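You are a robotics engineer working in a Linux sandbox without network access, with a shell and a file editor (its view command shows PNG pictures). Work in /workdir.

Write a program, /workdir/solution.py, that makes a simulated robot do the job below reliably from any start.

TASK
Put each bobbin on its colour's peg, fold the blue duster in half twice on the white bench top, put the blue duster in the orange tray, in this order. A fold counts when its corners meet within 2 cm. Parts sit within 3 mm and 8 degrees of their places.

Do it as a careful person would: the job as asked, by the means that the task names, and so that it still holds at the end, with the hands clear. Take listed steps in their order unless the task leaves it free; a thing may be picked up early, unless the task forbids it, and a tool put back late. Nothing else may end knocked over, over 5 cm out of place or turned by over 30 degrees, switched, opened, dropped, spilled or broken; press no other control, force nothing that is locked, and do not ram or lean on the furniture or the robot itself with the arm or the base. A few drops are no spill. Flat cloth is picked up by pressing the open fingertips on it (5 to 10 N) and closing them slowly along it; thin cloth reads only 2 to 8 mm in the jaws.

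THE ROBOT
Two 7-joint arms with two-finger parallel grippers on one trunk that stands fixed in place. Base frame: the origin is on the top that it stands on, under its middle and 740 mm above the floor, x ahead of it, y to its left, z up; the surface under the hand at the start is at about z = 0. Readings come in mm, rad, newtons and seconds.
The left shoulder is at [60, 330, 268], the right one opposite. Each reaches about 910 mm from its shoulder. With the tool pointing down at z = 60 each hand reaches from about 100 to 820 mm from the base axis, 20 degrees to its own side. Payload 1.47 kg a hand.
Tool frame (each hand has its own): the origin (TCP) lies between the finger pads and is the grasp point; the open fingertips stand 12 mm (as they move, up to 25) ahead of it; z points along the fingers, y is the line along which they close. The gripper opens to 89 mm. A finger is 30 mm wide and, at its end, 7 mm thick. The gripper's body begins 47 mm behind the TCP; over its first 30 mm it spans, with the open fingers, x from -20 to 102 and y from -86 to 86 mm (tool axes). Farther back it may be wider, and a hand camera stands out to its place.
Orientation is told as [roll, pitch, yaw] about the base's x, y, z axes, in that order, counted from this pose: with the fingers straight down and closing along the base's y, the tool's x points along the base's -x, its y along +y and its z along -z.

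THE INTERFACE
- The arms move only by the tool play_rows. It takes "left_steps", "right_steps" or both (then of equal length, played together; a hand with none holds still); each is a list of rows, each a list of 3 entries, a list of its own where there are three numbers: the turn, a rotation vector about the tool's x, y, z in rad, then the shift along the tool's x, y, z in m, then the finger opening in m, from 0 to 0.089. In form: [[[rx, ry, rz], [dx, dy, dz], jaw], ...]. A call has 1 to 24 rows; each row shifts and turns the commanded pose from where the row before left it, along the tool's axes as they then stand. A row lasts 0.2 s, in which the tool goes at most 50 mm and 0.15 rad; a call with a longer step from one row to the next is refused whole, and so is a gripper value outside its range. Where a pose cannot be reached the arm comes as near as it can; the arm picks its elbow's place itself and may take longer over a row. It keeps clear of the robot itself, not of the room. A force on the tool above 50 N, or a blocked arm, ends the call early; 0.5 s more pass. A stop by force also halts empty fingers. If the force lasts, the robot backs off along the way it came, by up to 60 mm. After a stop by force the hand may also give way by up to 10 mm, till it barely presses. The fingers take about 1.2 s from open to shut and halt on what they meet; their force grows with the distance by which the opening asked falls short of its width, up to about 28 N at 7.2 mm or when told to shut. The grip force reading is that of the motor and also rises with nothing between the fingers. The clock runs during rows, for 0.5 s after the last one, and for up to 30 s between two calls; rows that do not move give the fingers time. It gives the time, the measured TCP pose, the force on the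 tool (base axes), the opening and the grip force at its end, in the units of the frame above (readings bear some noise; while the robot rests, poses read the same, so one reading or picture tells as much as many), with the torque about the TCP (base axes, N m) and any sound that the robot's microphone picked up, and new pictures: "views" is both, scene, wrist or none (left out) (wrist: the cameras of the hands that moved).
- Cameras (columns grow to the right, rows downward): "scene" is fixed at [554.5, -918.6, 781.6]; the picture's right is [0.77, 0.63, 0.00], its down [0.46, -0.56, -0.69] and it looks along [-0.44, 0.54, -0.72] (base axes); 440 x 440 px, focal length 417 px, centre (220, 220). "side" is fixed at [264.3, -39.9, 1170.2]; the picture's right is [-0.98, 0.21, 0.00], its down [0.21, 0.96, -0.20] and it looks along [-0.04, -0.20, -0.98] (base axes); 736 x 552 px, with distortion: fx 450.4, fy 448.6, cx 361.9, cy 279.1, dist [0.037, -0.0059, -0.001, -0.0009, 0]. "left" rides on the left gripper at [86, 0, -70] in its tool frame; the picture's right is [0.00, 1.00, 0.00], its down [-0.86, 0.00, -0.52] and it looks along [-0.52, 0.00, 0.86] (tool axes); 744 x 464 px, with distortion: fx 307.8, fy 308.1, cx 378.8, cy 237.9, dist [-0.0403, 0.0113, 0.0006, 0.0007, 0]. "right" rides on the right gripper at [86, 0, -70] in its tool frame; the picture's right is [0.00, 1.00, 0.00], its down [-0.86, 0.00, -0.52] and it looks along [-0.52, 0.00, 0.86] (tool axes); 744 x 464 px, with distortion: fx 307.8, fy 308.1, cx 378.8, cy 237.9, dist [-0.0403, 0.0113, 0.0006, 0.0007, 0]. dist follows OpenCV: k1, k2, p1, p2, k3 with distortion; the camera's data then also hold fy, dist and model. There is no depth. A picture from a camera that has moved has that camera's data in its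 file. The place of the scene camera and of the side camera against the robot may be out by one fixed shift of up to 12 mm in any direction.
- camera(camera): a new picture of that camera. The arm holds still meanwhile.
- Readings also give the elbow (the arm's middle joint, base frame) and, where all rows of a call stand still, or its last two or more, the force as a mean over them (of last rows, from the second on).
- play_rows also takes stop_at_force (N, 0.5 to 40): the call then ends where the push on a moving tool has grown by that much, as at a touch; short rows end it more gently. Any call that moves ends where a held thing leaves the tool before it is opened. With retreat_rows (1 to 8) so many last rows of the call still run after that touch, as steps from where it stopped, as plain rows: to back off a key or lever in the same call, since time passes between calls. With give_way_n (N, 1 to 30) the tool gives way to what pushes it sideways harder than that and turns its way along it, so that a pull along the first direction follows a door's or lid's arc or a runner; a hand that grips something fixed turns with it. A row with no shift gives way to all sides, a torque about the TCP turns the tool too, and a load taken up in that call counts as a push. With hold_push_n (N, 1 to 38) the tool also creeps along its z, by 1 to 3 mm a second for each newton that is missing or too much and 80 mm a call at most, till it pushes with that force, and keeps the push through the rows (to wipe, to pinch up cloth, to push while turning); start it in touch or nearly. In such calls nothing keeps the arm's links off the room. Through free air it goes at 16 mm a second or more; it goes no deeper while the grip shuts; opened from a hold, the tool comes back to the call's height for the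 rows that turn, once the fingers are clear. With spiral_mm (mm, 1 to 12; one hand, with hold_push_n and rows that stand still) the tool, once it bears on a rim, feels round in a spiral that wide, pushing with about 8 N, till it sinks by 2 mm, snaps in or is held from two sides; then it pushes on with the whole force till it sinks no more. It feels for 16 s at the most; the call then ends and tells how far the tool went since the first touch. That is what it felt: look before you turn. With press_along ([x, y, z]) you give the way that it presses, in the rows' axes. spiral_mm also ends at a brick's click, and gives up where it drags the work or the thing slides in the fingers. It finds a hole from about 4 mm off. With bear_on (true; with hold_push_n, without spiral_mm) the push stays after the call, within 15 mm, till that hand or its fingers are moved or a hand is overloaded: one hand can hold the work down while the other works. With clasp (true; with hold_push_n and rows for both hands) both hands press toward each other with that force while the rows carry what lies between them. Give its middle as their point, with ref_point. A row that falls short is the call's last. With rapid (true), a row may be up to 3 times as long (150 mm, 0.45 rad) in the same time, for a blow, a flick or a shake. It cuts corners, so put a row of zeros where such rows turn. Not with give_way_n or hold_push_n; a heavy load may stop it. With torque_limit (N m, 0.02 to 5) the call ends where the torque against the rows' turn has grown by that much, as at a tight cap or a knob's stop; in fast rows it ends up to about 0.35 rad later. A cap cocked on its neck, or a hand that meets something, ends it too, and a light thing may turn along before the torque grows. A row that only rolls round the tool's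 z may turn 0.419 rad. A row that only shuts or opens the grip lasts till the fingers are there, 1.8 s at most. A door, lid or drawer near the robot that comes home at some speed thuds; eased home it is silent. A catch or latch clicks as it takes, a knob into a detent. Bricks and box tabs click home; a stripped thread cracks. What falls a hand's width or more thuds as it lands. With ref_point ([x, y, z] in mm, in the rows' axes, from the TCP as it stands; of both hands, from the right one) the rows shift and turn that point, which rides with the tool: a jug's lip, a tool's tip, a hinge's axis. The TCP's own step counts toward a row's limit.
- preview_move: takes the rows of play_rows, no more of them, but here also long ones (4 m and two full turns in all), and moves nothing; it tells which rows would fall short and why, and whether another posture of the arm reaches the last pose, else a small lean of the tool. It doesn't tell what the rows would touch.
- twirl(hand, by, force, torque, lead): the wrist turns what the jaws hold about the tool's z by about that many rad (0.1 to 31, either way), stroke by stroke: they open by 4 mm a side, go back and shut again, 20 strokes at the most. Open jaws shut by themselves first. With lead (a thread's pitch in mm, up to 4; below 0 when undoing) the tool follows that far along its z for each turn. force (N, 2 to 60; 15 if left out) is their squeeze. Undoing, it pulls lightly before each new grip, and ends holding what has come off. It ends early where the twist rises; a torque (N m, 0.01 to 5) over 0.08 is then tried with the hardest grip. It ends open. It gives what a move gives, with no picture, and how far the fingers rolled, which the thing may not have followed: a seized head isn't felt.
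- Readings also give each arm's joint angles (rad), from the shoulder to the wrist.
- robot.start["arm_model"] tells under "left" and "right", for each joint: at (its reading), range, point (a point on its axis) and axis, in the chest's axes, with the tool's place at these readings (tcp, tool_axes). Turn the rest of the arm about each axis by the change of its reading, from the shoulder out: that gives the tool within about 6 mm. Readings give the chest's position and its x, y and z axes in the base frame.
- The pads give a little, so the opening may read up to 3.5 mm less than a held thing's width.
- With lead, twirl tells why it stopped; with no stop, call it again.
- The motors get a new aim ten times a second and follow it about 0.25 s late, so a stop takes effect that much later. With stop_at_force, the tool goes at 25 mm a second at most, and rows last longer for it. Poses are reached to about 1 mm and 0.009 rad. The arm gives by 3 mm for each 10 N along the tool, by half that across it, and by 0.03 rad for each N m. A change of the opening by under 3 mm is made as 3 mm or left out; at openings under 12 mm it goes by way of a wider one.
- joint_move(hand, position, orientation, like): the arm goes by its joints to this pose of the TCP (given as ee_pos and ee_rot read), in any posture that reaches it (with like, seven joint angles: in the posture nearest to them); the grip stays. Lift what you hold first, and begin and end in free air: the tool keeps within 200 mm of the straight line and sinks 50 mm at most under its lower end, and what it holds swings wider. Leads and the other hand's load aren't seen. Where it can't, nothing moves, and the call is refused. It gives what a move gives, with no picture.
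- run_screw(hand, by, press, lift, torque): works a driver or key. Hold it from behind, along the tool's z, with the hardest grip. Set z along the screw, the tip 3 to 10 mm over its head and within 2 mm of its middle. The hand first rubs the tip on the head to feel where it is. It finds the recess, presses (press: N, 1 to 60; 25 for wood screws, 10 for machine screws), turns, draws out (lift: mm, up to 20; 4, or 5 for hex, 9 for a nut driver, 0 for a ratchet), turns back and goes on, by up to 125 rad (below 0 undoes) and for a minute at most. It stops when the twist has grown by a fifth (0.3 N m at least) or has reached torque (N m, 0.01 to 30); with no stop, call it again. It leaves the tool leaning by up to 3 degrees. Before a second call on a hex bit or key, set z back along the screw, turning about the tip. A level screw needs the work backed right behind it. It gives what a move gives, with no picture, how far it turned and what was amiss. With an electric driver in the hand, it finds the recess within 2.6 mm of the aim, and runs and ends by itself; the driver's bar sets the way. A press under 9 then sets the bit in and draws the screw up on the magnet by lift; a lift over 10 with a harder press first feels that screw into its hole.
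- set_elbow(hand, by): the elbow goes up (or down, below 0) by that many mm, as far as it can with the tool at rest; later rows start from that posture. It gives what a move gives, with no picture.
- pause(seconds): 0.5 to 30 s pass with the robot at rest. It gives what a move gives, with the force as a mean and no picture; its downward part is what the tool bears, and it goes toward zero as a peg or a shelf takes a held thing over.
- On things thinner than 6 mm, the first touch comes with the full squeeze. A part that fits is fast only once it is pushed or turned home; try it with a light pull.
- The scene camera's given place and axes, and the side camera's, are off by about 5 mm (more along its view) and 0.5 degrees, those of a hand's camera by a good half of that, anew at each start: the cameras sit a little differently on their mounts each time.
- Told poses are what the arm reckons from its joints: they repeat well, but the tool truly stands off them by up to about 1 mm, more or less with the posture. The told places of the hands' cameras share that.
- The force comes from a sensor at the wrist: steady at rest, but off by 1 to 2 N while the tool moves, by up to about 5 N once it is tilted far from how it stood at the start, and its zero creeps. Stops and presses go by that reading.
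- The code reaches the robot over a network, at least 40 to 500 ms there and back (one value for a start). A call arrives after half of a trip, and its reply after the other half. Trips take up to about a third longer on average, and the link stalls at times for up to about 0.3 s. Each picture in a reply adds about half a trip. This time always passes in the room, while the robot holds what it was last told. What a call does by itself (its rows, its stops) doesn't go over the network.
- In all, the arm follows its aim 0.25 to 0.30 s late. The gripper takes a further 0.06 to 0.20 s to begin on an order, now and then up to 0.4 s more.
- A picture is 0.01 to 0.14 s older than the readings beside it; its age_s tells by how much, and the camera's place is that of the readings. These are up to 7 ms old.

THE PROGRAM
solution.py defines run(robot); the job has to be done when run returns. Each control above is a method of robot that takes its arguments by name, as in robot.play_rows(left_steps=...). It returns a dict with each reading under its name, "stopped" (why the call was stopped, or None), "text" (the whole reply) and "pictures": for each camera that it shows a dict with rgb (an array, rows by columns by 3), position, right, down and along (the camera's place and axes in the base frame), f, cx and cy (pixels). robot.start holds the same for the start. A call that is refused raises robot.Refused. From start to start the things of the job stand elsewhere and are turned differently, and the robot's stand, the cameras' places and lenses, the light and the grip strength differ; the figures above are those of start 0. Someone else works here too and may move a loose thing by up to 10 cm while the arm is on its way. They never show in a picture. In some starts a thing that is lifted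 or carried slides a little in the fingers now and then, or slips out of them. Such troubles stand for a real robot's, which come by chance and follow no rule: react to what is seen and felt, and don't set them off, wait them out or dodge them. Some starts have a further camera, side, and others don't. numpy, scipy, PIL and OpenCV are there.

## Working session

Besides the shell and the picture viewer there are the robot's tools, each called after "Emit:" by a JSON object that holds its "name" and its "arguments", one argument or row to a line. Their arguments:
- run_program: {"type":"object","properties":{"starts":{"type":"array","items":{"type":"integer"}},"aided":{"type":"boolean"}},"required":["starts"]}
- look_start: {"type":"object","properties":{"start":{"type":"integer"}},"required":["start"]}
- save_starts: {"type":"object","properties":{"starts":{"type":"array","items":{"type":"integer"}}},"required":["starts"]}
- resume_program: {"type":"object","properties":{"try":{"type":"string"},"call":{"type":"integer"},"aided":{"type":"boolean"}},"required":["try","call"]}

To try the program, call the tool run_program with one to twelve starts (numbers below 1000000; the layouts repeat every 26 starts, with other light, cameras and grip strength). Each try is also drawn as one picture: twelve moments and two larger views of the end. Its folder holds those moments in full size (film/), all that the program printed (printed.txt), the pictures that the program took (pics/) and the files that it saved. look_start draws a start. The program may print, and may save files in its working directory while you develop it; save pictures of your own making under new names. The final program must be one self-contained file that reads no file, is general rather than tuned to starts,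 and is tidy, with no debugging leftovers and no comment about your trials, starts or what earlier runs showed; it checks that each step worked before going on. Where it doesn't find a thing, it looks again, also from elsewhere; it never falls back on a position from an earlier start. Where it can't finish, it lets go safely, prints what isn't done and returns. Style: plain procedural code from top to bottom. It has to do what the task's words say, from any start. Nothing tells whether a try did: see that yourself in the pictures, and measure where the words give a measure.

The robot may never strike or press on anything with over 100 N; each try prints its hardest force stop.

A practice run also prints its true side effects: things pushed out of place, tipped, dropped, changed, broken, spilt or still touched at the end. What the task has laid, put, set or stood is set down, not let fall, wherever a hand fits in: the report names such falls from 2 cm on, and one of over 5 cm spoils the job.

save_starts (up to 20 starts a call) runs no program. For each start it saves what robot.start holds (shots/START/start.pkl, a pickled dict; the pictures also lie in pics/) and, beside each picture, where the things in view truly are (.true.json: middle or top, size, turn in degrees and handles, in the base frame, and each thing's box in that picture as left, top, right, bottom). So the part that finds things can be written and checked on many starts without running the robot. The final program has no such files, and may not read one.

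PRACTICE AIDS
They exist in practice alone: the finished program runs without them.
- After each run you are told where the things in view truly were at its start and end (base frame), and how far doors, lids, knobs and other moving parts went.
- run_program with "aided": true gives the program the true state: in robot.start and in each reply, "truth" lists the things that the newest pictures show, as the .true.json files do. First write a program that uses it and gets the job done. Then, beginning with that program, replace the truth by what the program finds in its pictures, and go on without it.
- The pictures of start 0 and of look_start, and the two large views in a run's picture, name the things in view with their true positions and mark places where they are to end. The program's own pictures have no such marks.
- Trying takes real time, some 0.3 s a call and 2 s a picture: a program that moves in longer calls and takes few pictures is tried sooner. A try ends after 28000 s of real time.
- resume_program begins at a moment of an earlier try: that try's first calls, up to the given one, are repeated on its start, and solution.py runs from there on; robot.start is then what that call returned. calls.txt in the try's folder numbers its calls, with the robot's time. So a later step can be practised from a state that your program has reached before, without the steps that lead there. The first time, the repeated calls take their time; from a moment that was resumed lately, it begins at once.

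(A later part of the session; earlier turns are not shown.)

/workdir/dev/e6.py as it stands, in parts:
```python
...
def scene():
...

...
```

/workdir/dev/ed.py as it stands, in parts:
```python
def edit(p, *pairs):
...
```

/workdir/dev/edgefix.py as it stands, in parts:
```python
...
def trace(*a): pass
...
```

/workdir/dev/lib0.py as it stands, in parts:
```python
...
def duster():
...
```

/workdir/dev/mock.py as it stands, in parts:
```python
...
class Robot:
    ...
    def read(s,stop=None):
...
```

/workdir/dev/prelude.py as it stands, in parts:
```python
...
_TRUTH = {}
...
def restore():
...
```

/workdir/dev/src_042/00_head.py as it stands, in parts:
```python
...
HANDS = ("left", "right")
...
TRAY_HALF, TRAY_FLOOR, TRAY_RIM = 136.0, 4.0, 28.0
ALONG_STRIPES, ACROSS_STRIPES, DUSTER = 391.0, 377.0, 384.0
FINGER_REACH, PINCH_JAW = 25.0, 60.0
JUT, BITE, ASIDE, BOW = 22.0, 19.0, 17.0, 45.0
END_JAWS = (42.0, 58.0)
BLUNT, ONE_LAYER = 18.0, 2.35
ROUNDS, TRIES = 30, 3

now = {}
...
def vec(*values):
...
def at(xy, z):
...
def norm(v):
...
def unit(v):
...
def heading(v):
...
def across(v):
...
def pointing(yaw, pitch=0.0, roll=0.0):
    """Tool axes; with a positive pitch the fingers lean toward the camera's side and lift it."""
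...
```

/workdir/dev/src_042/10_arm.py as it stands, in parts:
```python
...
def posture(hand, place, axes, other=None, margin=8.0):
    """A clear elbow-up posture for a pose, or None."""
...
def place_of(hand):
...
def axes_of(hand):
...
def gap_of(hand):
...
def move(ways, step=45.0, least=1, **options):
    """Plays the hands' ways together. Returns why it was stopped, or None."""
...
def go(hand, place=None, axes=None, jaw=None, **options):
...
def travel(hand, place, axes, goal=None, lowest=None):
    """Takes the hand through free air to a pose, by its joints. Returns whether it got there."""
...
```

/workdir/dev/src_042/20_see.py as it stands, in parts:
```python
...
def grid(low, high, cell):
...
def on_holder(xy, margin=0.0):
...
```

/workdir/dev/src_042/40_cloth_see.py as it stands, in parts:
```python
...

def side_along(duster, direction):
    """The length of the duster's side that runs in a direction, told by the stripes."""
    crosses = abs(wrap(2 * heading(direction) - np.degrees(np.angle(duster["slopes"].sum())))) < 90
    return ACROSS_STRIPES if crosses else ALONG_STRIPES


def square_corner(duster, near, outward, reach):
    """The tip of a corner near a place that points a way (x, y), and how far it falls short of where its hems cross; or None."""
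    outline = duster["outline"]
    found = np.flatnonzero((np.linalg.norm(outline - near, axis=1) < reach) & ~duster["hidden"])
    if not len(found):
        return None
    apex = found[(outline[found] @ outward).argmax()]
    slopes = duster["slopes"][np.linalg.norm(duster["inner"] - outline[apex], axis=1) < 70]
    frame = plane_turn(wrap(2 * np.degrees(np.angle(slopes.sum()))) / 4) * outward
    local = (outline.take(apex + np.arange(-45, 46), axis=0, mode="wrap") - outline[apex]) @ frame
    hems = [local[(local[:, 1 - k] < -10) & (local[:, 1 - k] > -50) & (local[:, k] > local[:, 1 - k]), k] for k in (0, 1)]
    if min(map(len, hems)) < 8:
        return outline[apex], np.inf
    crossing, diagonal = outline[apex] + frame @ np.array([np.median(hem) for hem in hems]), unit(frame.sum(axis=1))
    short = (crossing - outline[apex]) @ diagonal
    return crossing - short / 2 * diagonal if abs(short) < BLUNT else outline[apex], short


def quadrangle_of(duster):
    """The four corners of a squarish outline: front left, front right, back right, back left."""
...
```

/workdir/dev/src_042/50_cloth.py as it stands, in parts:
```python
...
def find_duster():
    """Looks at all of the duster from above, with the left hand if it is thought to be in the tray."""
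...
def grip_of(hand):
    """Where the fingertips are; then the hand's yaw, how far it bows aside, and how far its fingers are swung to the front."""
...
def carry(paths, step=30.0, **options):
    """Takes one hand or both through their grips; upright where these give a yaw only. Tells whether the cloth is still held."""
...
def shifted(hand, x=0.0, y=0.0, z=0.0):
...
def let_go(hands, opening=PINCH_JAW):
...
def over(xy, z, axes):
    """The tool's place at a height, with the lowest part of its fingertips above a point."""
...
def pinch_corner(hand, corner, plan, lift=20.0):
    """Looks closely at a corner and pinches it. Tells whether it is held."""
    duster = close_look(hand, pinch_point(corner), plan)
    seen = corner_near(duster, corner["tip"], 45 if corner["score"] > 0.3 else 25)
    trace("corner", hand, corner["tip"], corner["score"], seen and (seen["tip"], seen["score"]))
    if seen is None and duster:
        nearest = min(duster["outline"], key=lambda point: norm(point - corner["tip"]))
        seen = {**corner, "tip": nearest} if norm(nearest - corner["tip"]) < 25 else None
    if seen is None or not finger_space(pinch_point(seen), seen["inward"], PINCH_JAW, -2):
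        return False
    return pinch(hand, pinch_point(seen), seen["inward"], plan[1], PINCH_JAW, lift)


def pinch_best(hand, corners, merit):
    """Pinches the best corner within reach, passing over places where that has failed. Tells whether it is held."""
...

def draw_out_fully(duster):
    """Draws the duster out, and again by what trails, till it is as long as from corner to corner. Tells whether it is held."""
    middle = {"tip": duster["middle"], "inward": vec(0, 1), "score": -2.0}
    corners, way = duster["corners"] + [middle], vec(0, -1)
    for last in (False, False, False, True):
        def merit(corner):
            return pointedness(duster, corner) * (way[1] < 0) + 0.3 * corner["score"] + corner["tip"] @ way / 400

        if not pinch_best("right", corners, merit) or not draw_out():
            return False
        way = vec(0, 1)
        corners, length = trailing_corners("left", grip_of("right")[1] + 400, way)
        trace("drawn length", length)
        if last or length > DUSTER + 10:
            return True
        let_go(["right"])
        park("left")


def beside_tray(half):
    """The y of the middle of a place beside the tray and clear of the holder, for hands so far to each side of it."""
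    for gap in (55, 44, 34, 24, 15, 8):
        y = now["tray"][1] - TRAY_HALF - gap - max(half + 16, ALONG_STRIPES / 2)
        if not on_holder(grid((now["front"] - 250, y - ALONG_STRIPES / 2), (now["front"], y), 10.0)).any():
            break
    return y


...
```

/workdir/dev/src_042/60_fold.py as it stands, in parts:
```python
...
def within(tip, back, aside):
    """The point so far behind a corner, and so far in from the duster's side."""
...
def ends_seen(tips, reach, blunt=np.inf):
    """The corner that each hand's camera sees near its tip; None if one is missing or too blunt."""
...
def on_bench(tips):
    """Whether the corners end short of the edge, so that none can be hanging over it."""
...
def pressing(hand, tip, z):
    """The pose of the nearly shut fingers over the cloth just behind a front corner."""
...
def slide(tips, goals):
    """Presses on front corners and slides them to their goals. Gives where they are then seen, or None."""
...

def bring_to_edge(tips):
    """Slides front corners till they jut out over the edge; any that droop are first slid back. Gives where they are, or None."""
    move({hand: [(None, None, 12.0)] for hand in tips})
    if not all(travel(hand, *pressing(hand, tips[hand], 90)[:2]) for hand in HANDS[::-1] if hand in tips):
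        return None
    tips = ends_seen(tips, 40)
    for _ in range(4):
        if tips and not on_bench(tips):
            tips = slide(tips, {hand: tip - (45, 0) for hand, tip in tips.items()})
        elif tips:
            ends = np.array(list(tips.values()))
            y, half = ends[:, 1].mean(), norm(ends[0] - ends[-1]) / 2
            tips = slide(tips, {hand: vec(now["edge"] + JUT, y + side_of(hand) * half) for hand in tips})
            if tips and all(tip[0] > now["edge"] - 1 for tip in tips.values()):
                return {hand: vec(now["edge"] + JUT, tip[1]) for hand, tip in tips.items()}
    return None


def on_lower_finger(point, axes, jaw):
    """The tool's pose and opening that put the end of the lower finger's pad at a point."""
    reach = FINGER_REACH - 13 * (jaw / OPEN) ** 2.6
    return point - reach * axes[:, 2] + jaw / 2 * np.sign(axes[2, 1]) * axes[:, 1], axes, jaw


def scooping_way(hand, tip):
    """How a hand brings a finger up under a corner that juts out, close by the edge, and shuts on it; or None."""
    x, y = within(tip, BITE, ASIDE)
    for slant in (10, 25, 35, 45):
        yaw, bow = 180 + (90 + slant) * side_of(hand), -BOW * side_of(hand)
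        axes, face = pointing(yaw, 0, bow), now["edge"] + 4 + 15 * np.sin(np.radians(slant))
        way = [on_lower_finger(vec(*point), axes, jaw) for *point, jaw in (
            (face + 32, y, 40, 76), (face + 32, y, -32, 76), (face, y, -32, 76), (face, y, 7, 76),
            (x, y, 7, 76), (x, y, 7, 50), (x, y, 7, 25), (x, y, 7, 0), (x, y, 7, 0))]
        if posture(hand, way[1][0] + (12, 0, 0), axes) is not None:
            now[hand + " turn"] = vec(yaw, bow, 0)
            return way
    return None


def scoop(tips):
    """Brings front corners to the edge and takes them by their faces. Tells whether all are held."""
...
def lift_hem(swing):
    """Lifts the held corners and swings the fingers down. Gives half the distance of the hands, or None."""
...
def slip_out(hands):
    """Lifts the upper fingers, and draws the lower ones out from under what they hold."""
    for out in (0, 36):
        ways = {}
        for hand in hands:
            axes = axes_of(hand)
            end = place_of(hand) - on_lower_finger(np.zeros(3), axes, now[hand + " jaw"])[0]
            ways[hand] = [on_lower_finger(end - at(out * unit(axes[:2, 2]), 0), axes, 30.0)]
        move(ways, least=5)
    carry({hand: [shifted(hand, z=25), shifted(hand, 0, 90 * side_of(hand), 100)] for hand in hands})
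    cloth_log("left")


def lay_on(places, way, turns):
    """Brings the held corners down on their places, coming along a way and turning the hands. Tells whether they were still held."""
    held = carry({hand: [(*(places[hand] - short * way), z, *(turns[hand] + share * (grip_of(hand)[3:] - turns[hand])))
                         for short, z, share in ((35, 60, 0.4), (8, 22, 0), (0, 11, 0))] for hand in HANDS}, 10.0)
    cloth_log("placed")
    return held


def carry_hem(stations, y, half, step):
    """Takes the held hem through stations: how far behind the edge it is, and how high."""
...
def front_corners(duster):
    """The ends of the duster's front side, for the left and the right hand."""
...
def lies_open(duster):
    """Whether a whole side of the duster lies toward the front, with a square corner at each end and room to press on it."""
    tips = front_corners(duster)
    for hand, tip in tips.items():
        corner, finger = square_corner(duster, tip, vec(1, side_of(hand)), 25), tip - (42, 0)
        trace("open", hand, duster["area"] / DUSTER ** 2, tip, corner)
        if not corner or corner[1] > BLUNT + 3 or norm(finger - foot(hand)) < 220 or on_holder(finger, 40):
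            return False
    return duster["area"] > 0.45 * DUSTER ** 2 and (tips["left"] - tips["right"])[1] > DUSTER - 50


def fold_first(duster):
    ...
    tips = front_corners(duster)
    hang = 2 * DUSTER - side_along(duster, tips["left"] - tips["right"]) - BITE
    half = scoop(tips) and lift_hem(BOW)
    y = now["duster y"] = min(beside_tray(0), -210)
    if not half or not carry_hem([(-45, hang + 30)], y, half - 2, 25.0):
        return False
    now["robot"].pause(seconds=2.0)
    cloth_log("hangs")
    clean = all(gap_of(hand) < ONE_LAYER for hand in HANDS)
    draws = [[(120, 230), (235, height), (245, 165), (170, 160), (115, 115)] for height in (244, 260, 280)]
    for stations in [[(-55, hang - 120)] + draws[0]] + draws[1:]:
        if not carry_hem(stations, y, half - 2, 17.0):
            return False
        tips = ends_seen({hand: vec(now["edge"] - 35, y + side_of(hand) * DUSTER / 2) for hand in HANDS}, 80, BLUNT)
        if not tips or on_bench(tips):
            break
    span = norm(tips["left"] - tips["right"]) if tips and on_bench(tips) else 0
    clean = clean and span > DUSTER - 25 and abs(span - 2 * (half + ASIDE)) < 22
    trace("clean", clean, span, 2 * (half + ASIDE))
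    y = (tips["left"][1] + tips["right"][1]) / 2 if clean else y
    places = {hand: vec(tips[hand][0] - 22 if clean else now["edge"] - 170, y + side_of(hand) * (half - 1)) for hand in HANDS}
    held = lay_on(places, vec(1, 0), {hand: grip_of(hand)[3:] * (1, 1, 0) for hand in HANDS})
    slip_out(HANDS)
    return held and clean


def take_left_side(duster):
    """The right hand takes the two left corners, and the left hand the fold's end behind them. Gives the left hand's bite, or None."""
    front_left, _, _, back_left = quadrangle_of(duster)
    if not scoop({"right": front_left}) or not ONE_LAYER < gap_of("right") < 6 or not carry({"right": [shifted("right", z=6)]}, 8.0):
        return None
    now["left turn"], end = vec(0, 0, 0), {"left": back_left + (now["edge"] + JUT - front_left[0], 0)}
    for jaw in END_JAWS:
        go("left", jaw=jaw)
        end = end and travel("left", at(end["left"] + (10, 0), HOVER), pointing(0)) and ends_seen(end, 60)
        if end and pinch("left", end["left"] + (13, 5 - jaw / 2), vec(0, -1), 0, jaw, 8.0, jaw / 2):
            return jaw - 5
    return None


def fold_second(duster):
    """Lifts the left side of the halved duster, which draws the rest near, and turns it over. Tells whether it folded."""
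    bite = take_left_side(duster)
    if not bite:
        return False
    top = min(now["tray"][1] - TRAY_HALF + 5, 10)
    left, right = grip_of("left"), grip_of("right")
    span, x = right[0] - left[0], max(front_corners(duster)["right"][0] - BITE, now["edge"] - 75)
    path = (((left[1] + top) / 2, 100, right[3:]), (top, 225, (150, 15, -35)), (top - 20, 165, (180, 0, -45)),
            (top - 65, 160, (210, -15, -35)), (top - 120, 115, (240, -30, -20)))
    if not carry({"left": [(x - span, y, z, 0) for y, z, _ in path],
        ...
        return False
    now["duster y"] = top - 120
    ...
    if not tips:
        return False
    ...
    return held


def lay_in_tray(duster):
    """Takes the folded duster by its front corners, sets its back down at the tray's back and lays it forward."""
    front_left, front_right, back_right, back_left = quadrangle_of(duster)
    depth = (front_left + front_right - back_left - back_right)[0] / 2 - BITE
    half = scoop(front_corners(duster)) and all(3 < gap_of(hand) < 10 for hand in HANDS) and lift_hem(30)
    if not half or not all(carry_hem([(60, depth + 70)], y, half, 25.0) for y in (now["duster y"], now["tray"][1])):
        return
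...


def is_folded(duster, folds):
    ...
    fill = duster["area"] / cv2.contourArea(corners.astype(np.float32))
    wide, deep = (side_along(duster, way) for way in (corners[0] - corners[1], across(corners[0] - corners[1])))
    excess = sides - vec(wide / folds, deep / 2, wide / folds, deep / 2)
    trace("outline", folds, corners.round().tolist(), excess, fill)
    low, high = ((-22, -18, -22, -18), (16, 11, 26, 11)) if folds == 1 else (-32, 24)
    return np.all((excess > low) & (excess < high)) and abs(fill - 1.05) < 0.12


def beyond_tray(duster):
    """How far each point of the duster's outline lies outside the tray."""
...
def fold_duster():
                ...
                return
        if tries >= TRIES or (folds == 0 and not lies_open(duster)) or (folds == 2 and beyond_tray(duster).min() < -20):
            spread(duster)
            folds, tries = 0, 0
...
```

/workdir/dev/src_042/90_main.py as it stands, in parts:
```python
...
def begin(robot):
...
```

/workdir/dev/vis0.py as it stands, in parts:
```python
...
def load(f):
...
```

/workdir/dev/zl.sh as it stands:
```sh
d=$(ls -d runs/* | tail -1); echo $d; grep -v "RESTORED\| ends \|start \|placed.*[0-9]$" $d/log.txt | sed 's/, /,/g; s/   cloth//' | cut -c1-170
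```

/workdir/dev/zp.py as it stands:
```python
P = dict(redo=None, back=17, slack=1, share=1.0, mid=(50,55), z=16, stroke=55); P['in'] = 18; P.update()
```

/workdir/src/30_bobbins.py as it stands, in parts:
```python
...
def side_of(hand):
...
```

```bash
cd /workdir; python3 - <<'E'
import re,glob,ast,numpy as np
for d in sorted(glob.glob('runs/04[012]_start*')):
    S=[]
    for l in open(d+'/log.txt'):
        m=re.search(r'cloth (survey|ends|left) (\(\(.*?\)\))',l)
        if m:
            c=np.array(ast.literal_eval(m[2]),float)
            if np.abs(c[:,2]).max()<20: S.append([np.linalg.norm(c[i]-c[(i+1)%4]) for i in range(4)])
    if S: print(d[5:].replace('start',''),np.max(S,axis=0).round().astype(int),end='; ')
E
python3 -c "
import json,glob
for j in (0,5,11,13):
  for f in glob.glob(f'/workdir/shots/{j}/pics/*scene.true.json'):
    print([ {k:v for k,v in t.items() if k in ('size','lies_open')} for t in json.load(open(f))['things'] if 'duster' in t['name']])"
```

```text
040_104 [380 389 278 381]; 040_106 [389 325 390 375]; 040_109 [245 383 206 382]; 040_111 [371 381 333 373]; 040_113 [250 340 252 363]; 040_117 [386 391 393 376]; 040_119 [388 231 390 256]; 040_121 [189 148 249  93]; 040_124 [211 320 112 369]; 040_126 [381 230 393 269]; 040_128 [330 372 369 319]; 041_102 [392 192 392 211]; 041_52 [209 326 222 385]; 041_53 [357 286 393 288]; 041_54 [379 270 390 222]; 041_55 [383 193 378 219]; 041_56 [393 231 393 254]; 041_57 [329 197 376 257]; 041_62 [366 297 397 274]; 041_66 [334 319 390 355]; 041_71 [274 381 326 391]; 041_93 [286 307 193 297]; 042_54 [391 383 395 335]; 042_55 [389 210 390 188]; 042_59 [346 383 323 391]; 042_60 [390 237 395 275]; 042_61 [374 393 386 385]; 042_62 [388 261 393 255]; 042_63 [385 388 391 382]; 042_65 [380 391 339 387]; 042_66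 [385 382 385 382]; 042_69 [391 250 387 232]; 042_70 [387 244 394 275]; [{'lies_open': 0.29}]
[{'lies_open': 0.27}]
[{'lies_open': 0.24}]
[{'lies_open': 0.23}]
```

```bash
cd /workdir; cat > dev/z4.py <<'E'
def scooping_way(hand, tip):
    x, y = within(tip, P['bite'], ASIDE)
    for slant in (P['slant'], 25, 35, 45):
        yaw, bow = 180 + (90 + slant) * side_of(hand), -BOW * side_of(hand)
        axes, face = pointing(yaw, 0, bow), now["edge"] + P['clear'] + 15 * np.sin(np.radians(slant))
        way = [on_lower_finger(vec(*point), axes, jaw) for *point, jaw in (
            (face + 32, y, 40, 76), (face + 32, y, -P['deep'], 76), (face, y, -P['deep'], 76), (face, y, P['z'], 76),
            (x, y, P['z'], 76), (x, y, 7, 50), (x, y, 7, 25), (x, y, 7, 0), (x, y, 7, 0))]
        if posture(hand, way[1][0] + (12, 0, 0), axes) is not None:
            now[hand + " turn"] = vec(yaw, bow, 0)
            return way
def snap(tag):
    now["robot"].camera(camera="left")
    d = _TRUTH.get('blue duster')
    trace("   cloth", tag, (np.array(d['own_corners'])[P['idx']] - (now['edge'], 0, 0)).round().astype(int).tolist(),
          *[f"{h[0]}={(place_of(h) - on_lower_finger(np.zeros(3), axes_of(h), now[h + ' jaw'])[0] - (now['edge'], 0, 0)).round().astype(int).tolist()}/{gap_of(h)}" for h in HANDS], now['reading']['left_contact_force'], now['reading']['stopped'])
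@guard
def run(robot):
    begin(robot); restore()
    now["left jaw"] = now["right jaw"] = 12.0
    tips = {"left": vec(424.2, -51.7), "right": vec(442.6, -441.7)}
    ends = np.array(list(tips.values()))
    y, half = ends[:, 1].mean(), norm(ends[0] - ends[-1]) / 2
    tips = slide(tips, {hand: vec(now["edge"] + P['jut'], y + side_of(hand) * half) for hand in tips})
    trace("seen jut", [t[0] - now["edge"] for t in tips.values()]); snap("jut")
    tips = {hand: vec(now["edge"] + P['jut'], tip[1]) for hand, tip in tips.items()}
    ways = {hand: scooping_way(hand, tip) for hand, tip in tips.items()}
    move({hand: [(None, None, 76.0)] for hand in ways})
    all(way and travel(hand, *way[0][:2], lowest=60) for hand, way in ways.items())
    move({hand: way[1:3] for hand, way in ways.items()}, stop_at_force=6); snap("under")
    move({hand: way[3:4] for hand, way in ways.items()}, stop_at_force=6); snap("risen")
    move({hand: way[4:5] for hand, way in ways.items()}, stop_at_force=6); snap("in")
    move({hand: way[5:] for hand, way in ways.items()}, least=3); snap("shut")
E
cat > dev/zc.sh <<'E'
echo "P = dict(jut=22, bite=19, slant=10, clear=4, deep=32, z=7, idx=[2,1]); P.update($1)" > dev/zp.py; python3 build.py dev/e9.py dev/z0.py dev/zp.py dev/${2:-z4}.py runs/042_start59/state_folds0_1_241.pkl > /dev/null
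E
sh dev/zc.sh "jut=13, slant=3, clear=2.5, bite=20"
```

```text
(no output)
```

Emit:
{"name": "resume_program", "arguments": {
  "try": "042_start59",
  "call": 256,
  "aided": true
}}

```text
start 59: the program ran to its end; ended at 423 s after 20 calls; force stops 0; side effects: wiping cloth is still touched; picture: runs/047_start59/film.png
truly, at the start (base frame, mm): bobbin holder middle [89.0, -621.0, 24.0], turned -140.0 degrees; red wire bobbin middle [269.0, -486.0, 23.0], turned 5.0 degrees; white wire bobbin middle [331.0, -596.0, 23.0], turned -25.0 degrees; green wire bobbin middle [393.0, -530.0, 23.0], turned 11.0 degrees; blue wire bobbin middle [320.0, -742.0, 23.0], turned -18.0 degrees; black wire bobbin middle [412.0, -442.0, 23.0], turned 98.0 degrees; yellow wire bobbin middle [397.0, -740.0, 23.0], turned -12.0 degrees; blue duster middle [237.0, -260.0, 22.0], its own corners [[225.0, -280.0, 1.0], [135.0, -226.0, 2.0], [280.0, -255.0, 16.0], [265.0, -369.0, 9.0]], 19% lying open; white bench top top [110.0, -260.0, 0.0], turned 90.0 degrees; cloth tray top [260.0, 125.0, 4.0], turned 90.0 degrees; orange tray middle [260.0, 125.0, 14.0], turned 90.0 degrees
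truly, at the end (base frame, mm): bobbin holder middle [89.0, -621.0, 24.0], turned -140.0 degrees; red wire bobbin middle [118.0, -551.0, 33.0], turned -34.0 degrees; white wire bobbin middle [66.0, -595.0, 33.0], turned -70.0 degrees; green wire bobbin middle [15.0, -639.0, 33.0], turned -56.0 degrees; blue wire bobbin middle [162.0, -603.0, 33.0], turned -45.0 degrees; black wire bobbin middle [110.0, -647.0, 33.0], turned 34.0 degrees; yellow wire bobbin middle [59.0, -691.0, 33.0], turned -40.0 degrees; blue duster middle [299.0, -248.0, 3.0], its own corners [[196.0, -437.0, 8.0], [462.0, -437.0, 16.0], [462.0, -58.0, 19.0], [218.0, -70.0, 2.0]], 79% lying open; white bench top top [110.0, -260.0, 0.0], turned 90.0 degrees; cloth tray top [260.0, 125.0, 4.0], turned 90.0 degrees; orange tray middle [260.0, 125.0, 14.0], turned 90.0 degrees
```

```bash
cd /workdir; sh dev/zl.sh; python3 dev/pk.py 047_start59
```

```text
runs/047_start59
[404|908|c8] seen jut (9.99,10.87)
[404|909|c9]  jut ((10,-54,0),(4,-433,10)) l=[-35,-70,89]/12.1 r=[-35,-422,90]/11.5 (-0.10,-0.30,-0.20) None
[416|921|c14]  under ((10,-54,0),(4,-433,10)) l=[8,-68,-32]/76.0 r=[3,-424,-32]/76.0 (0.80,0.50,0.00) None
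[418|928|c16]  risen ((9,-56,14),(-4,-434,18)) l=[9,-69,7]/76.0 r=[3,-423,7]/76.0 (0.70,0.80,0.30) None
[420|934|c18]  in ((-4,-58,17),(-12,-434,20)) l=[-8,-69,7]/76.0 r=[-7,-424,7]/76.0 (0.70,0.40,0.10) None
[423|945|c20]  shut ((1,-58,19),(1,-437,16)) l=[-6,-69,8]/1.9 r=[-6,-423,7]/1.9 (0.60,0.30,3.00) None
6l 7r 8s 9l 14l 16l 18l 20l
```

```bash
cd /workdir; sh dev/zc.sh "jut=22, slant=10, clear=2.5, bite=19, deep=45"
```

```text
(no output)
```

Emit:
{"name": "resume_program", "arguments": {
  "try": "042_start59",
  "call": 256,
  "aided": true
}}

```text
start 59: the program ran to its end; ended at 424 s after 20 calls; force stops 0; side effects: wiping cloth is still touched; picture: runs/048_start59/film.png
truly, at the start (base frame, mm): bobbin holder middle [89.0, -621.0, 24.0], turned -140.0 degrees; red wire bobbin middle [269.0, -486.0, 23.0], turned 5.0 degrees; white wire bobbin middle [331.0, -596.0, 23.0], turned -25.0 degrees; green wire bobbin middle [393.0, -530.0, 23.0], turned 11.0 degrees; blue wire bobbin middle [320.0, -742.0, 23.0], turned -18.0 degrees; black wire bobbin middle [412.0, -442.0, 23.0], turned 98.0 degrees; yellow wire bobbin middle [397.0, -740.0, 23.0], turned -12.0 degrees; blue duster middle [237.0, -260.0, 22.0], its own corners [[225.0, -280.0, 1.0], [135.0, -226.0, 2.0], [280.0, -255.0, 16.0], [265.0, -369.0, 9.0]], 19% lying open; white bench top top [110.0, -260.0, 0.0], turned 90.0 degrees; cloth tray top [260.0, 125.0, 4.0], turned 90.0 degrees; orange tray middle [260.0, 125.0, 14.0], turned 90.0 degrees
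truly, at the end (base frame, mm): bobbin holder middle [89.0, -621.0, 24.0], turned -140.0 degrees; red wire bobbin middle [118.0, -551.0, 33.0], turned -34.0 degrees; white wire bobbin middle [66.0, -595.0, 33.0], turned -70.0 degrees; green wire bobbin middle [15.0, -639.0, 33.0], turned -56.0 degrees; blue wire bobbin middle [162.0, -603.0, 33.0], turned -45.0 degrees; black wire bobbin middle [110.0, -647.0, 33.0], turned 34.0 degrees; yellow wire bobbin middle [59.0, -691.0, 33.0], turned -40.0 degrees; blue duster middle [311.0, -246.0, 2.0], its own corners [[210.0, -436.0, 7.0], [472.0, -428.0, 15.0], [473.0, -55.0, 21.0], [226.0, -69.0, 2.0]], 81% lying open; white bench top top [110.0, -260.0, 0.0], turned 90.0 degrees; cloth tray top [260.0, 125.0, 4.0], turned 90.0 degrees; orange tray middle [260.0, 125.0, 14.0], turned 90.0 degrees
```

```bash
cd /workdir; sh dev/zl.sh; python3 dev/pk.py 048_start59 6:378,230,400 7:378,230,400 14:378,280,460 16:378,280,460 18:378,280,460 20:378,280,460
```

```text
runs/048_start59
[404|29|c8] seen jut (6.35,15.09)
[404|30|c9]  jut ((14,-58,-28),(16,-433,1)) l=[-14,-71,88]/12.1 r=[-26,-422,89]/11.5 (0.30,0.50,-0.70) None
[416|44|c14]  under ((13,-57,-28),(16,-433,1)) l=[9,-68,-45]/76.0 r=[5,-427,-45]/76.0 (1.00,0.50,-0.10) None
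[419|52|c16]  risen ((15,-59,17),(3,-431,23)) l=[9,-68,6]/76.0 r=[5,-427,7]/76.0 (0.70,0.50,-0.30) None
[420|56|c18]  in ((9,-59,19),(1,-432,23)) l=[3,-68,7]/76.0 r=[3,-427,7]/76.0 (0.80,0.70,-0.20) None
[423|66|c20]  shut ((12,-55,21),(11,-428,15)) l=[3,-68,9]/2.5 r=[3,-428,7]/1.9 (0.30,-0.10,3.70) None
```

View /workdir/v/a.png

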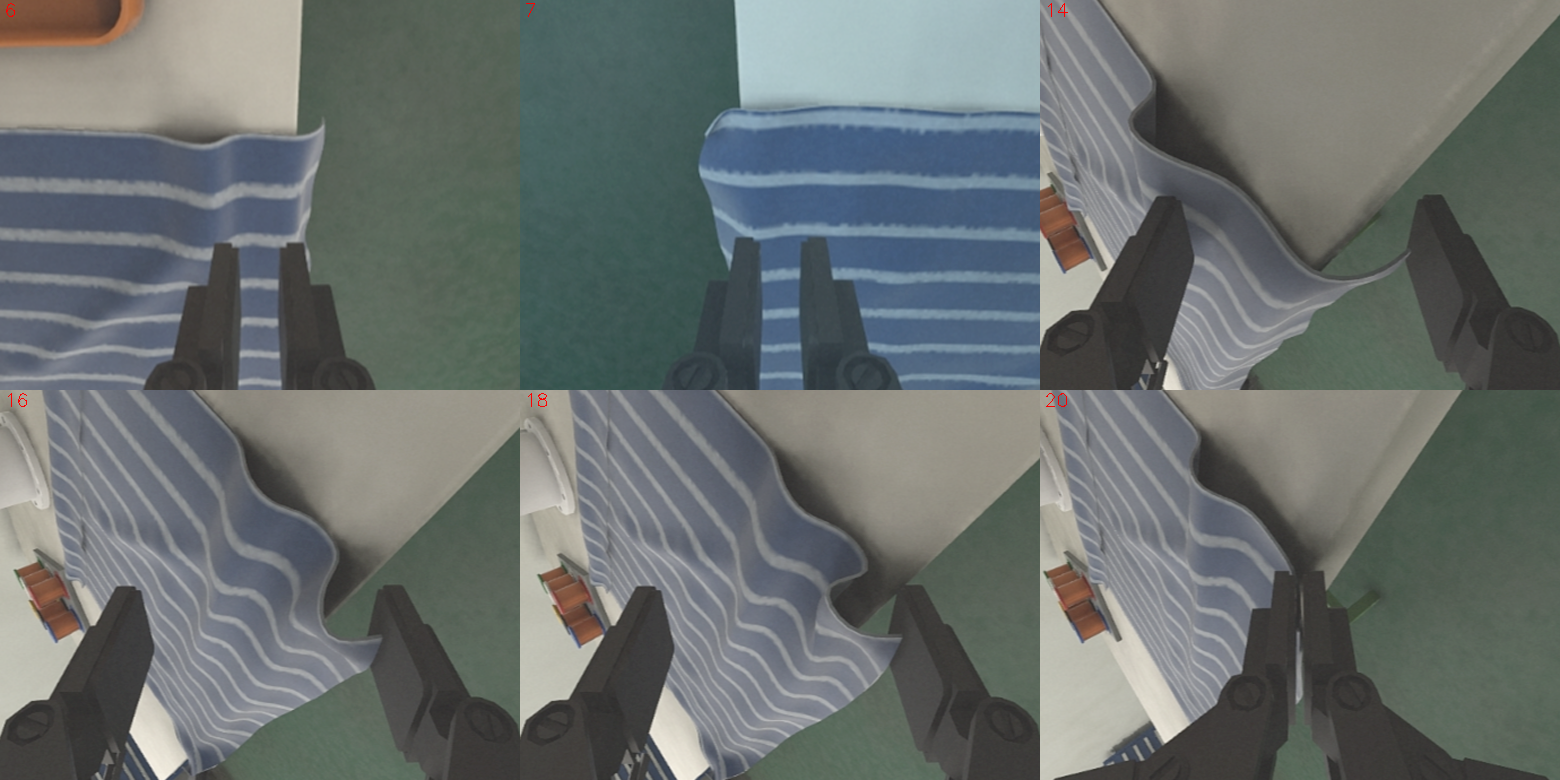

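```bash
cd /workdir; python3 - <<'E'
import re,glob,ast,numpy as np
for d in sorted(glob.glob('runs/03[5-9]_start*')+glob.glob('runs/04[012]_start*')):
    try: L=open(d+'/log.txt').read().splitlines()
    except: continue
    for k,l in enumerate(L):
        m=re.search(r'cloth scooped (\(\(.*?\)\)).*?(l=(\[.*?\])/([\d.]+) )?r=(\[.*?\])/([\d.]+)',l)
        if m:
            c=np.array(ast.literal_eval(m[1]),float); r=np.array(ast.literal_eval(m[5]))
            if np.ptp(c[:,1])<80: print(d[5:].replace('start',''),'gaps',m[4],m[6],((c-r)*[1,-1,1]).astype(int).tolist())
E
grep -h "outline 2" runs/04[012]_start*/log.txt | sed 's/.*outline 2//; s/\.00//g' | cut -c1-130
```

```text
035_28 gaps 5.3 4.8 [[-166, 24, -4], [-132, 40, -9], [-178, 49, -9], [-164, 50, -4]]
035_33 gaps 3.3 3.3 [[-165, 34, -1], [-158, 13, 8], [-204, -13, -5], [-177, -27, -8]]
035_67 gaps 5.2 4.8 [[-167, 39, -2], [-167, 49, -4], [-146, 53, -8], [-158, 23, 14]]
039_6 gaps 3.5 4.8 [[28, 5, 28], [18, 8, 18], [18, 9, 16], [21, 18, 25]]
040_117 gaps 6.7 4.8 [[6, 15, 7], [20, 5, 23], [18, 0, 18], [13, 12, 14]]
040_119 gaps 6.4 5.6 [[1, 16, 2], [14, 9, 18], [15, 14, 17], [14, 15, 14]]
040_126 gaps 4.8 14.8 [[-3, 8, -10], [20, 1, 9], [1, -14, -12], [5, 7, -4]]
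041_102 gaps 5.6 6.4 [[8, -1, 5], [13, 11, 16], [23, 1, 23], [21, -2, 19]]
041_54 gaps 6.8 1.9 [[-69, -4, 9], [1, -2, 1], [-21, 10, -4], [-49, 5, -1]]
041_54 gaps 5.2 2.4 [[-55, -2, 8], [9, -6, 7], [-11, 9, -2], [-39, 7, -1]]
041_56 gaps 5.5 4.5 [[8, 3, 6], [5, 17, 7], [0, 17, 2], [7, 5, 6]]
042_54 gaps 6.8 7.6 [[6, -2, 2], [17, 17, 23], [28, -7, 28], [23, -12, 17]]
042_60 gaps 7.1 4.3 [[16, -7, 12], [15, 18, 19], [15, 17, 15], [19, -5, 17]]
042_62 gaps 6.4 4.4 [[16, 4, 14], [17, 15, 21], [15, 15, 18], [17, 8, 17]]
042_69 gaps 6.8 6.8 [[33, -2, 30], [16, -3, 11], [11, -4, 6], [27, 10, 24]]
042_70 gaps 6.0 4.4 [[14, 6, 13], [14, 14, 18], [15, 14, 18], [17, 9, 18]]
 ((527, -10), (532, -198), (341, -203), (348, -27)) [187.8 190.4 176.2 180.4] 1.11
 ((386, 268), (392, 86), (219, 74), (180, 229)) [182.5 173.9 160.1 209.5] 1.11
 ((524, 269), (525, 80), (359, 81), (342, 240)) [188.3 166.2 159.8 185.2] 1.11
 ((482, -11), (525, -198), (329, -234), (291, -49)) [191.9 199.7 188.  195. ] 1.08
 ((346, 171), (351, -20), (218, -2), (237, 176)) [191.3 134.3 178.8 109. ] 1.13
 ((507, -10), (541, -181), (350, -225), (322, -38)) [174.4 196.1 188.8 186.8] 1.07
 ((532, -13), (528, -194), (367, -218), (350, -28)) [181.3 163.  191.5 182.2] 1.09
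 ((381, 270), (406, 102), (230, 53), (199, 240)) [169.9 182.8 190.1 183.6] 1.10
 ((500, -27), (509, -216), (319, -223), (298, -38)) [189.8 189.9 186.4 202.3] 1.06
 ((382, 614), (435, 426), (266, 366), (201, 549)) [195.7 179.8 194.  192.1] 1.08
 ((482, -29), (488, -212), (312, -241), (289, -59)) [182.5 177.9 184.3 194.7] 1.08
 ((483, -31), (473, -218), (274, -206), (288, -14)) [187.6 199.  192.5 195.6] 1.07
 ((433, -27), (441, -214), (240, -215), (242, -23)) [187.3 200.2 191.5 191.6] 1.14
 ((477, -21), (470, -211), (283, -217), (280, -25)) [189.9 186.5 192.1 197.1] 1.06
 ((478, -25), (484, -223), (291, -232), (274, -43)) [198.7 193.1 190.1 204.6] 1.05
 ((392, 387), (392, 186), (206, 190), (209, 386)) [201.3 186.3 195.5 183.7] 1.07
 ((466, -41), (469, -223), (280, -221), (268, -48)) [-12.8   0.6 -22.4   9.9] 1.04
 ((364, 223), (381, 43), (197, -3), (174, 192)) [-14.1   1.2   0.1   4.8] 1.06
 ((425, -47), (443, -229), (230, -244), (230, -56)) [-12.6  25.   -7.7   6.9] 1.07
 ((440, -32), (454, -229), (266, -251), (241, -54)) [ 2.6  0.4  2.8 10.9] 1.03
 ((356, 226), (363, 25), (179, 17), (166, 211)) [ 6.1 -4.6 -0.5  1.8] 1.05
 ((486, -22), (482, -221), (297, -209), (285, -30)) [  3.8  -2.7 -15.6  13. ] 1.06
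 ((380, 386), (399, 188), (217, 182), (189, 362)) [  3.4  -6.6 -13.5   3.5] 1.11
 ((536, -52), (521, -227), (310, -196), (337, -33)) [-20.2  24.3 -30.1  11.5] 1.07
 ((499, -27), (496, -204), (305, -205), (301, -29)) [-18.7   2.1 -18.6   9.5] 1.06
 ((389, 280), (431, 94), (264, 51), (208, 215)) [ -5.3 -16.1 -22.    3.7] 1.11
 ((493, -24), (492, -218), (302, -215), (293, -26)) [-1.2  1.8 -6.5 11.3] 1.03
 ((378, 279), (392, 81), (219, 74), (199, 267)) [  2.6 -15.4  -1.5  -9. ] 1.11
```

```bash
cd /workdir; python3 - <<'E'
exec(open('dev/ed.py').read())
edit('src/00_head.py',
('ALONG_STRIPES, ACROSS_STRIPES, DUSTER = 391.0, 377.0, 384.0\n','DUSTER = 384.0\n'),
('JUT, BITE, ASIDE, BOW = 22.0, 19.0, 17.0, 45.0\n','JUTS, ASIDE, BOW = (22.0, 14.0, 14.0), 17.0, 45.0\n'),
('BLUNT, ONE_LAYER = 18.0, 2.35\n','BLUNT, ONE_LAYER, THREE_LAYERS = 18.0, 2.35, 3.9\n'))
edit('src/40_cloth_see.py',(('def side_along','def square_corner'),''))
edit('src/50_cloth.py',
('''max(half + 16, ALONG_STRIPES / 2)
        if not on_holder(grid((now["front"] - 250, y - ALONG_STRIPES / 2), (now["front"], y), 10.0)).any():''',
'''max(half + 16, DUSTER / 2 + 4)
        if not on_holder(grid((now["front"] - 250, y - DUSTER / 2 - 4), (now["front"], y), 10.0)).any():'''),
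('''        nearest = min(duster["outline"], key=lambda point: norm(point - corner["tip"]))
        seen = {**corner, "tip": nearest} if norm(nearest - corner["tip"]) < 25 else None
''','''        nearest = (min(duster[part], key=lambda point: norm(point - corner["tip"]), default=(np.inf, 0)) for part in ("outline", "inner"))
        seen = next(({**corner, "tip": point} for point in nearest if norm(point - corner["tip"]) < 25), None)
'''),
('''def draw_out_fully(duster):''','''def middle_of(duster):
    """The duster's middle, as a poor kind of corner."""
    return {"tip": duster["middle"], "inward": vec(0, 1), "score": -2.0}


def fetch(duster):
    """With the left hand, lifts the duster out of the tray or over it."""
    if pinch_best("left", [middle_of(duster)], lambda corner: 0):
        now["duster y"], yaw = now["tray"][1] - 330, grip_of("left")[3]
        carry({"left": [shifted("left", z=330), (now["front"] - 120, now["duster y"], 350, yaw)]})


def draw_out_fully(duster):'''),
('''    middle = {"tip": duster["middle"], "inward": vec(0, 1), "score": -2.0}
    corners, way = duster["corners"] + [middle], vec(0, -1)
''','''    ends = [{"tip": tip, "inward": unit(duster["middle"] - tip), "score": -1.0} for tip in quadrangle_of(duster)]
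    corners, way = duster["corners"] + ends + [middle_of(duster)], vec(0, -1)
'''))
edit('src/60_fold.py',
(('def bring_to_edge','def on_lower_finger'),'''def bring_to_edge(tips):
    """Slides front corners out over the edge; if one droops there, back again and less far out. Gives where they are, or None."""
    move({hand: [(None, None, 12.0)] for hand in tips})
    if not all(travel(hand, *pressing(hand, tips[hand], 90)[:2]) for hand in HANDS[::-1] if hand in tips):
        return None
    tips = ends_seen(tips, 40)
    for jut in JUTS:
        for _ in range(2):
            if tips and not on_bench(tips):
                tips = slide(tips, {hand: tip - (45, 0) for hand, tip in tips.items()})
        if not tips or not on_bench(tips):
            break
        ends = np.array(list(tips.values()))
        y, half = ends[:, 1].mean(), norm(ends[0] - ends[-1]) / 2
        tips = slide(tips, {hand: vec(now["edge"] + jut, y + side_of(hand) * half) for hand in tips})
        trace("jut", jut, tips and [tip[0] - now["edge"] for tip in tips.values()])
        if tips and all(tip[0] > now["edge"] + jut - 8.5 for tip in tips.values()):
            now["bite"] = jut - 3
            return {hand: vec(now["edge"] + jut, tip[1]) for hand, tip in tips.items()}
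    return None


'''),
('within(tip, BITE, ASIDE)','within(tip, now["bite"], ASIDE)'),
('now["edge"] + 4 + 15 * np.sin','now["edge"] + 3 + 15 * np.sin'),
('''    """Lifts the upper fingers, and draws the lower ones out from under what they hold."""''',
 '''    """Lifts the upper fingers, and draws the lower ones out from under what they hold, rising so as not to drag what lies below."""'''),
('at(out * unit(axes[:2, 2]), 0), axes, 30.0)]','at(out * unit(axes[:2, 2]), -out / 2), axes, 30.0)]'),
('((35, 60, 0.4), (8, 22, 0), (0, 11, 0))','((50, 55, 0.4), (14, 26, 0), (0, 14, 0))'),
('''    tips = front_corners(duster)
    hang = 2 * DUSTER - side_along(duster, tips["left"] - tips["right"]) - BITE
    half = scoop(tips) and lift_hem(BOW)
    y = now["duster y"] = min(beside_tray(0), -210)
    if not half or not carry_hem([(-45, hang + 30)], y, half - 2, 25.0):
        return False
''','''    if not scoop(front_corners(duster)):
        return False
    clean, hang = all(gap_of(hand) < ONE_LAYER for hand in HANDS), DUSTER - now["bite"]
    half = lift_hem(BOW)
    y = now["duster y"] = min(beside_tray(0), -210)
    if not half or not carry_hem([(-45, hang + 30)], y, half - 2, 25.0):
        return False
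'''),
('''    clean = all(gap_of(hand) < ONE_LAYER for hand in HANDS)
    draws = [[(120, 230), (235, height), (245, 165), (170, 160), (115, 115)] for height in (244, 260, 280)]
''','''    draws = [[(120, 230), (235, height), (245, 165), (180, 150), (128, 100)] for height in (244, 260, 280)]
'''),
('vec(tips[hand][0] - 22 if clean','vec(tips[hand][0] - now["bite"] - 2 if clean'),
('(now["edge"] + JUT - front_left[0], 0)','(now["edge"] + now["bite"] - front_left[0], 0)'),
(('def fold_second','def lay_in_tray'),'''def lies_flush(duster, tip, ahead):
    """Whether the upper layers end at the tip of the lower corners: none lies beyond it, and the fold is half a side away."""
    forward, inward = ((duster["outline"] - tip) @ np.column_stack([ahead, across(ahead)])).T
    beyond, width = max(forward[inward < 45].max(initial=0), -inward[forward > -45].min(initial=0)), inward[forward > -45].max(initial=0)
    trace("flush", beyond, width)
    return beyond < 15 and abs(width - DUSTER / 2) < 12


def fold_second(duster):
    """Lifts the left side of the halved duster, which draws the rest near, and turns it over. Tells whether it folded."""
    tuck = take_left_side(duster)
    if not tuck:
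        return False
    top = min(now["tray"][1] - TRAY_HALF + 5, 10)
    left, right = grip_of("left"), grip_of("right")
    span, x = right[0] - left[0], max(front_corners(duster)["right"][0] - now["bite"], now["edge"] - 75)
    path = (((right[1] + top) / 2, 100, right[3:]), (top, 225, (150, 15, -35)), (top - 12, 160, (180, 0, -45)),
            (top - 56, 135, (210, -15, -35)), (top - 110, 98, (240, -30, -20)))
    if not carry({"left": [(x - span, y + (tuck - ASIDE) * share, z, 0) for (y, z, _), share in zip(path, (-0.7, 0, 0, 0.6, 1))],
                  "right": [(x, y, z, *turn) for y, z, turn in path]}, 16.0):
        return False
    now["duster y"] = top - 120
    tips = ends_seen({"left": vec(x - span, top - 230), "right": vec(x + now["bite"], top - 230)}, 80)
    if not tips:
        return False
    ahead = unit(tips["right"] - tips["left"])
    place = tips["right"] - (now["bite"] - 1) * ahead + (ASIDE + 1) * across(ahead)
    held = lay_on({"left": place - (span - 1) * ahead + (tuck - ASIDE) * across(ahead), "right": place}, -across(ahead),
                  {"left": vec(heading(ahead), 0, 0), "right": vec(275, -BOW, 0)})
    unroll_tuck(-(tuck + 18) * across(ahead))
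    slip_out(["right"])
    return held and lies_flush(find_duster(), tips["right"], ahead)


'''),
('''def lies_flush(duster, tip, ahead):''','''def unroll_tuck(stroke):
    """Opens the left hand and strokes out the tuck that its pinch has made, while the right hand still holds the corners."""
    go("left", jaw=25.0, least=5)
    go("left", place_of("left") + at(stroke, 4), step=8.0)
    let_go(["left"], 25.0)


def lies_flush(duster, tip, ahead):'''),
("Gives the left hand's bite, or None.","Gives how much this tucks, or None."),
('''    depth = (front_left + front_right - back_left - back_right)[0] / 2 - BITE
    half = scoop(front_corners(duster)) and all(3 < gap_of(hand) < 10 for hand in HANDS) and lift_hem(30)
    if not half or not all(''','''    if not scoop(front_corners(duster)) or not (3 < gap_of("left") < 10 and THREE_LAYERS < gap_of("right") < 10):
        return
    half, depth = lift_hem(30), (front_left + front_right - back_left - back_right)[0] / 2 - now["bite"]
    if not half or not all('''),
('''    wide, deep = (side_along(duster, way) for way in (corners[0] - corners[1], across(corners[0] - corners[1])))
    excess = sides - vec(wide / folds, deep / 2, wide / folds, deep / 2)
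''','''    excess = sides - DUSTER / vec(folds, 2, folds, 2)
'''),
('((-22, -18, -22, -18), (16, 11, 26, 11))','((-15, -21, -15, -21), (23, 9, 33, 9))'),
('''        if tries >= TRIES or (folds == 0 and not lies_open(duster)) or (folds == 2 and beyond_tray(duster).min() < -20):
''','''        if duster["middle"][1] > now["tray"][1] - TRAY_HALF:
            fetch(duster)
            folds, tries = 0, TRIES
        elif tries >= TRIES or (folds == 0 and not lies_open(duster)):
'''))
E
grep -n "BITE\|JUT\b\|side_along\|STRIPES" src/*.py; sed -n '50,80p' dev/mock.py
```

```text
for layout in map(int,sys.argv[1:]):
    T=truth(layout); FRONT=round(T['cloth tray']['top'][0]+190,-1); TY=T['cloth tray']['top'][1]; h=T['bobbin holder']
    robot=Robot(); begin(robot); now['reading']=robot.read()
    now.update(front=FRONT+2,edge=FRONT+10,holder=vec(*h['centre'][:2],h['yaw']),tray=vec(FRONT-190,TY,0),colours=list(COLOURS))
    def ready():
        park('left'); view=travel('right',vec(FRONT-70,np.clip(now['duster y'],-800,150),350),pointing(180)); worst.clear()
    y=now['duster y']=beside_tray(0); print('layout',layout,FRONT,TY,'y',y); ready(); t=robot.t; GAP=float(os.environ.get('GAP',2))
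    print('  fold1',fold_first(rect(FRONT-300,FRONT-40,y-192,y+192)),round(robot.t-t),now['left turn'],now['right turn']); y=now['duster y']; ready(); t=robot.t
    GAP=3.5; print('  fold2',fold_second(rect(FRONT-230,FRONT-40,y-192,y+192)),round(robot.t-t),now['left turn'],now['right turn']); y=now['duster y']; ready(); t=robot.t
    print('  tray',lay_in_tray(rect(FRONT-230,FRONT-40,y-95,y+95)),round(robot.t-t),now['left turn'],now['right turn'])
```

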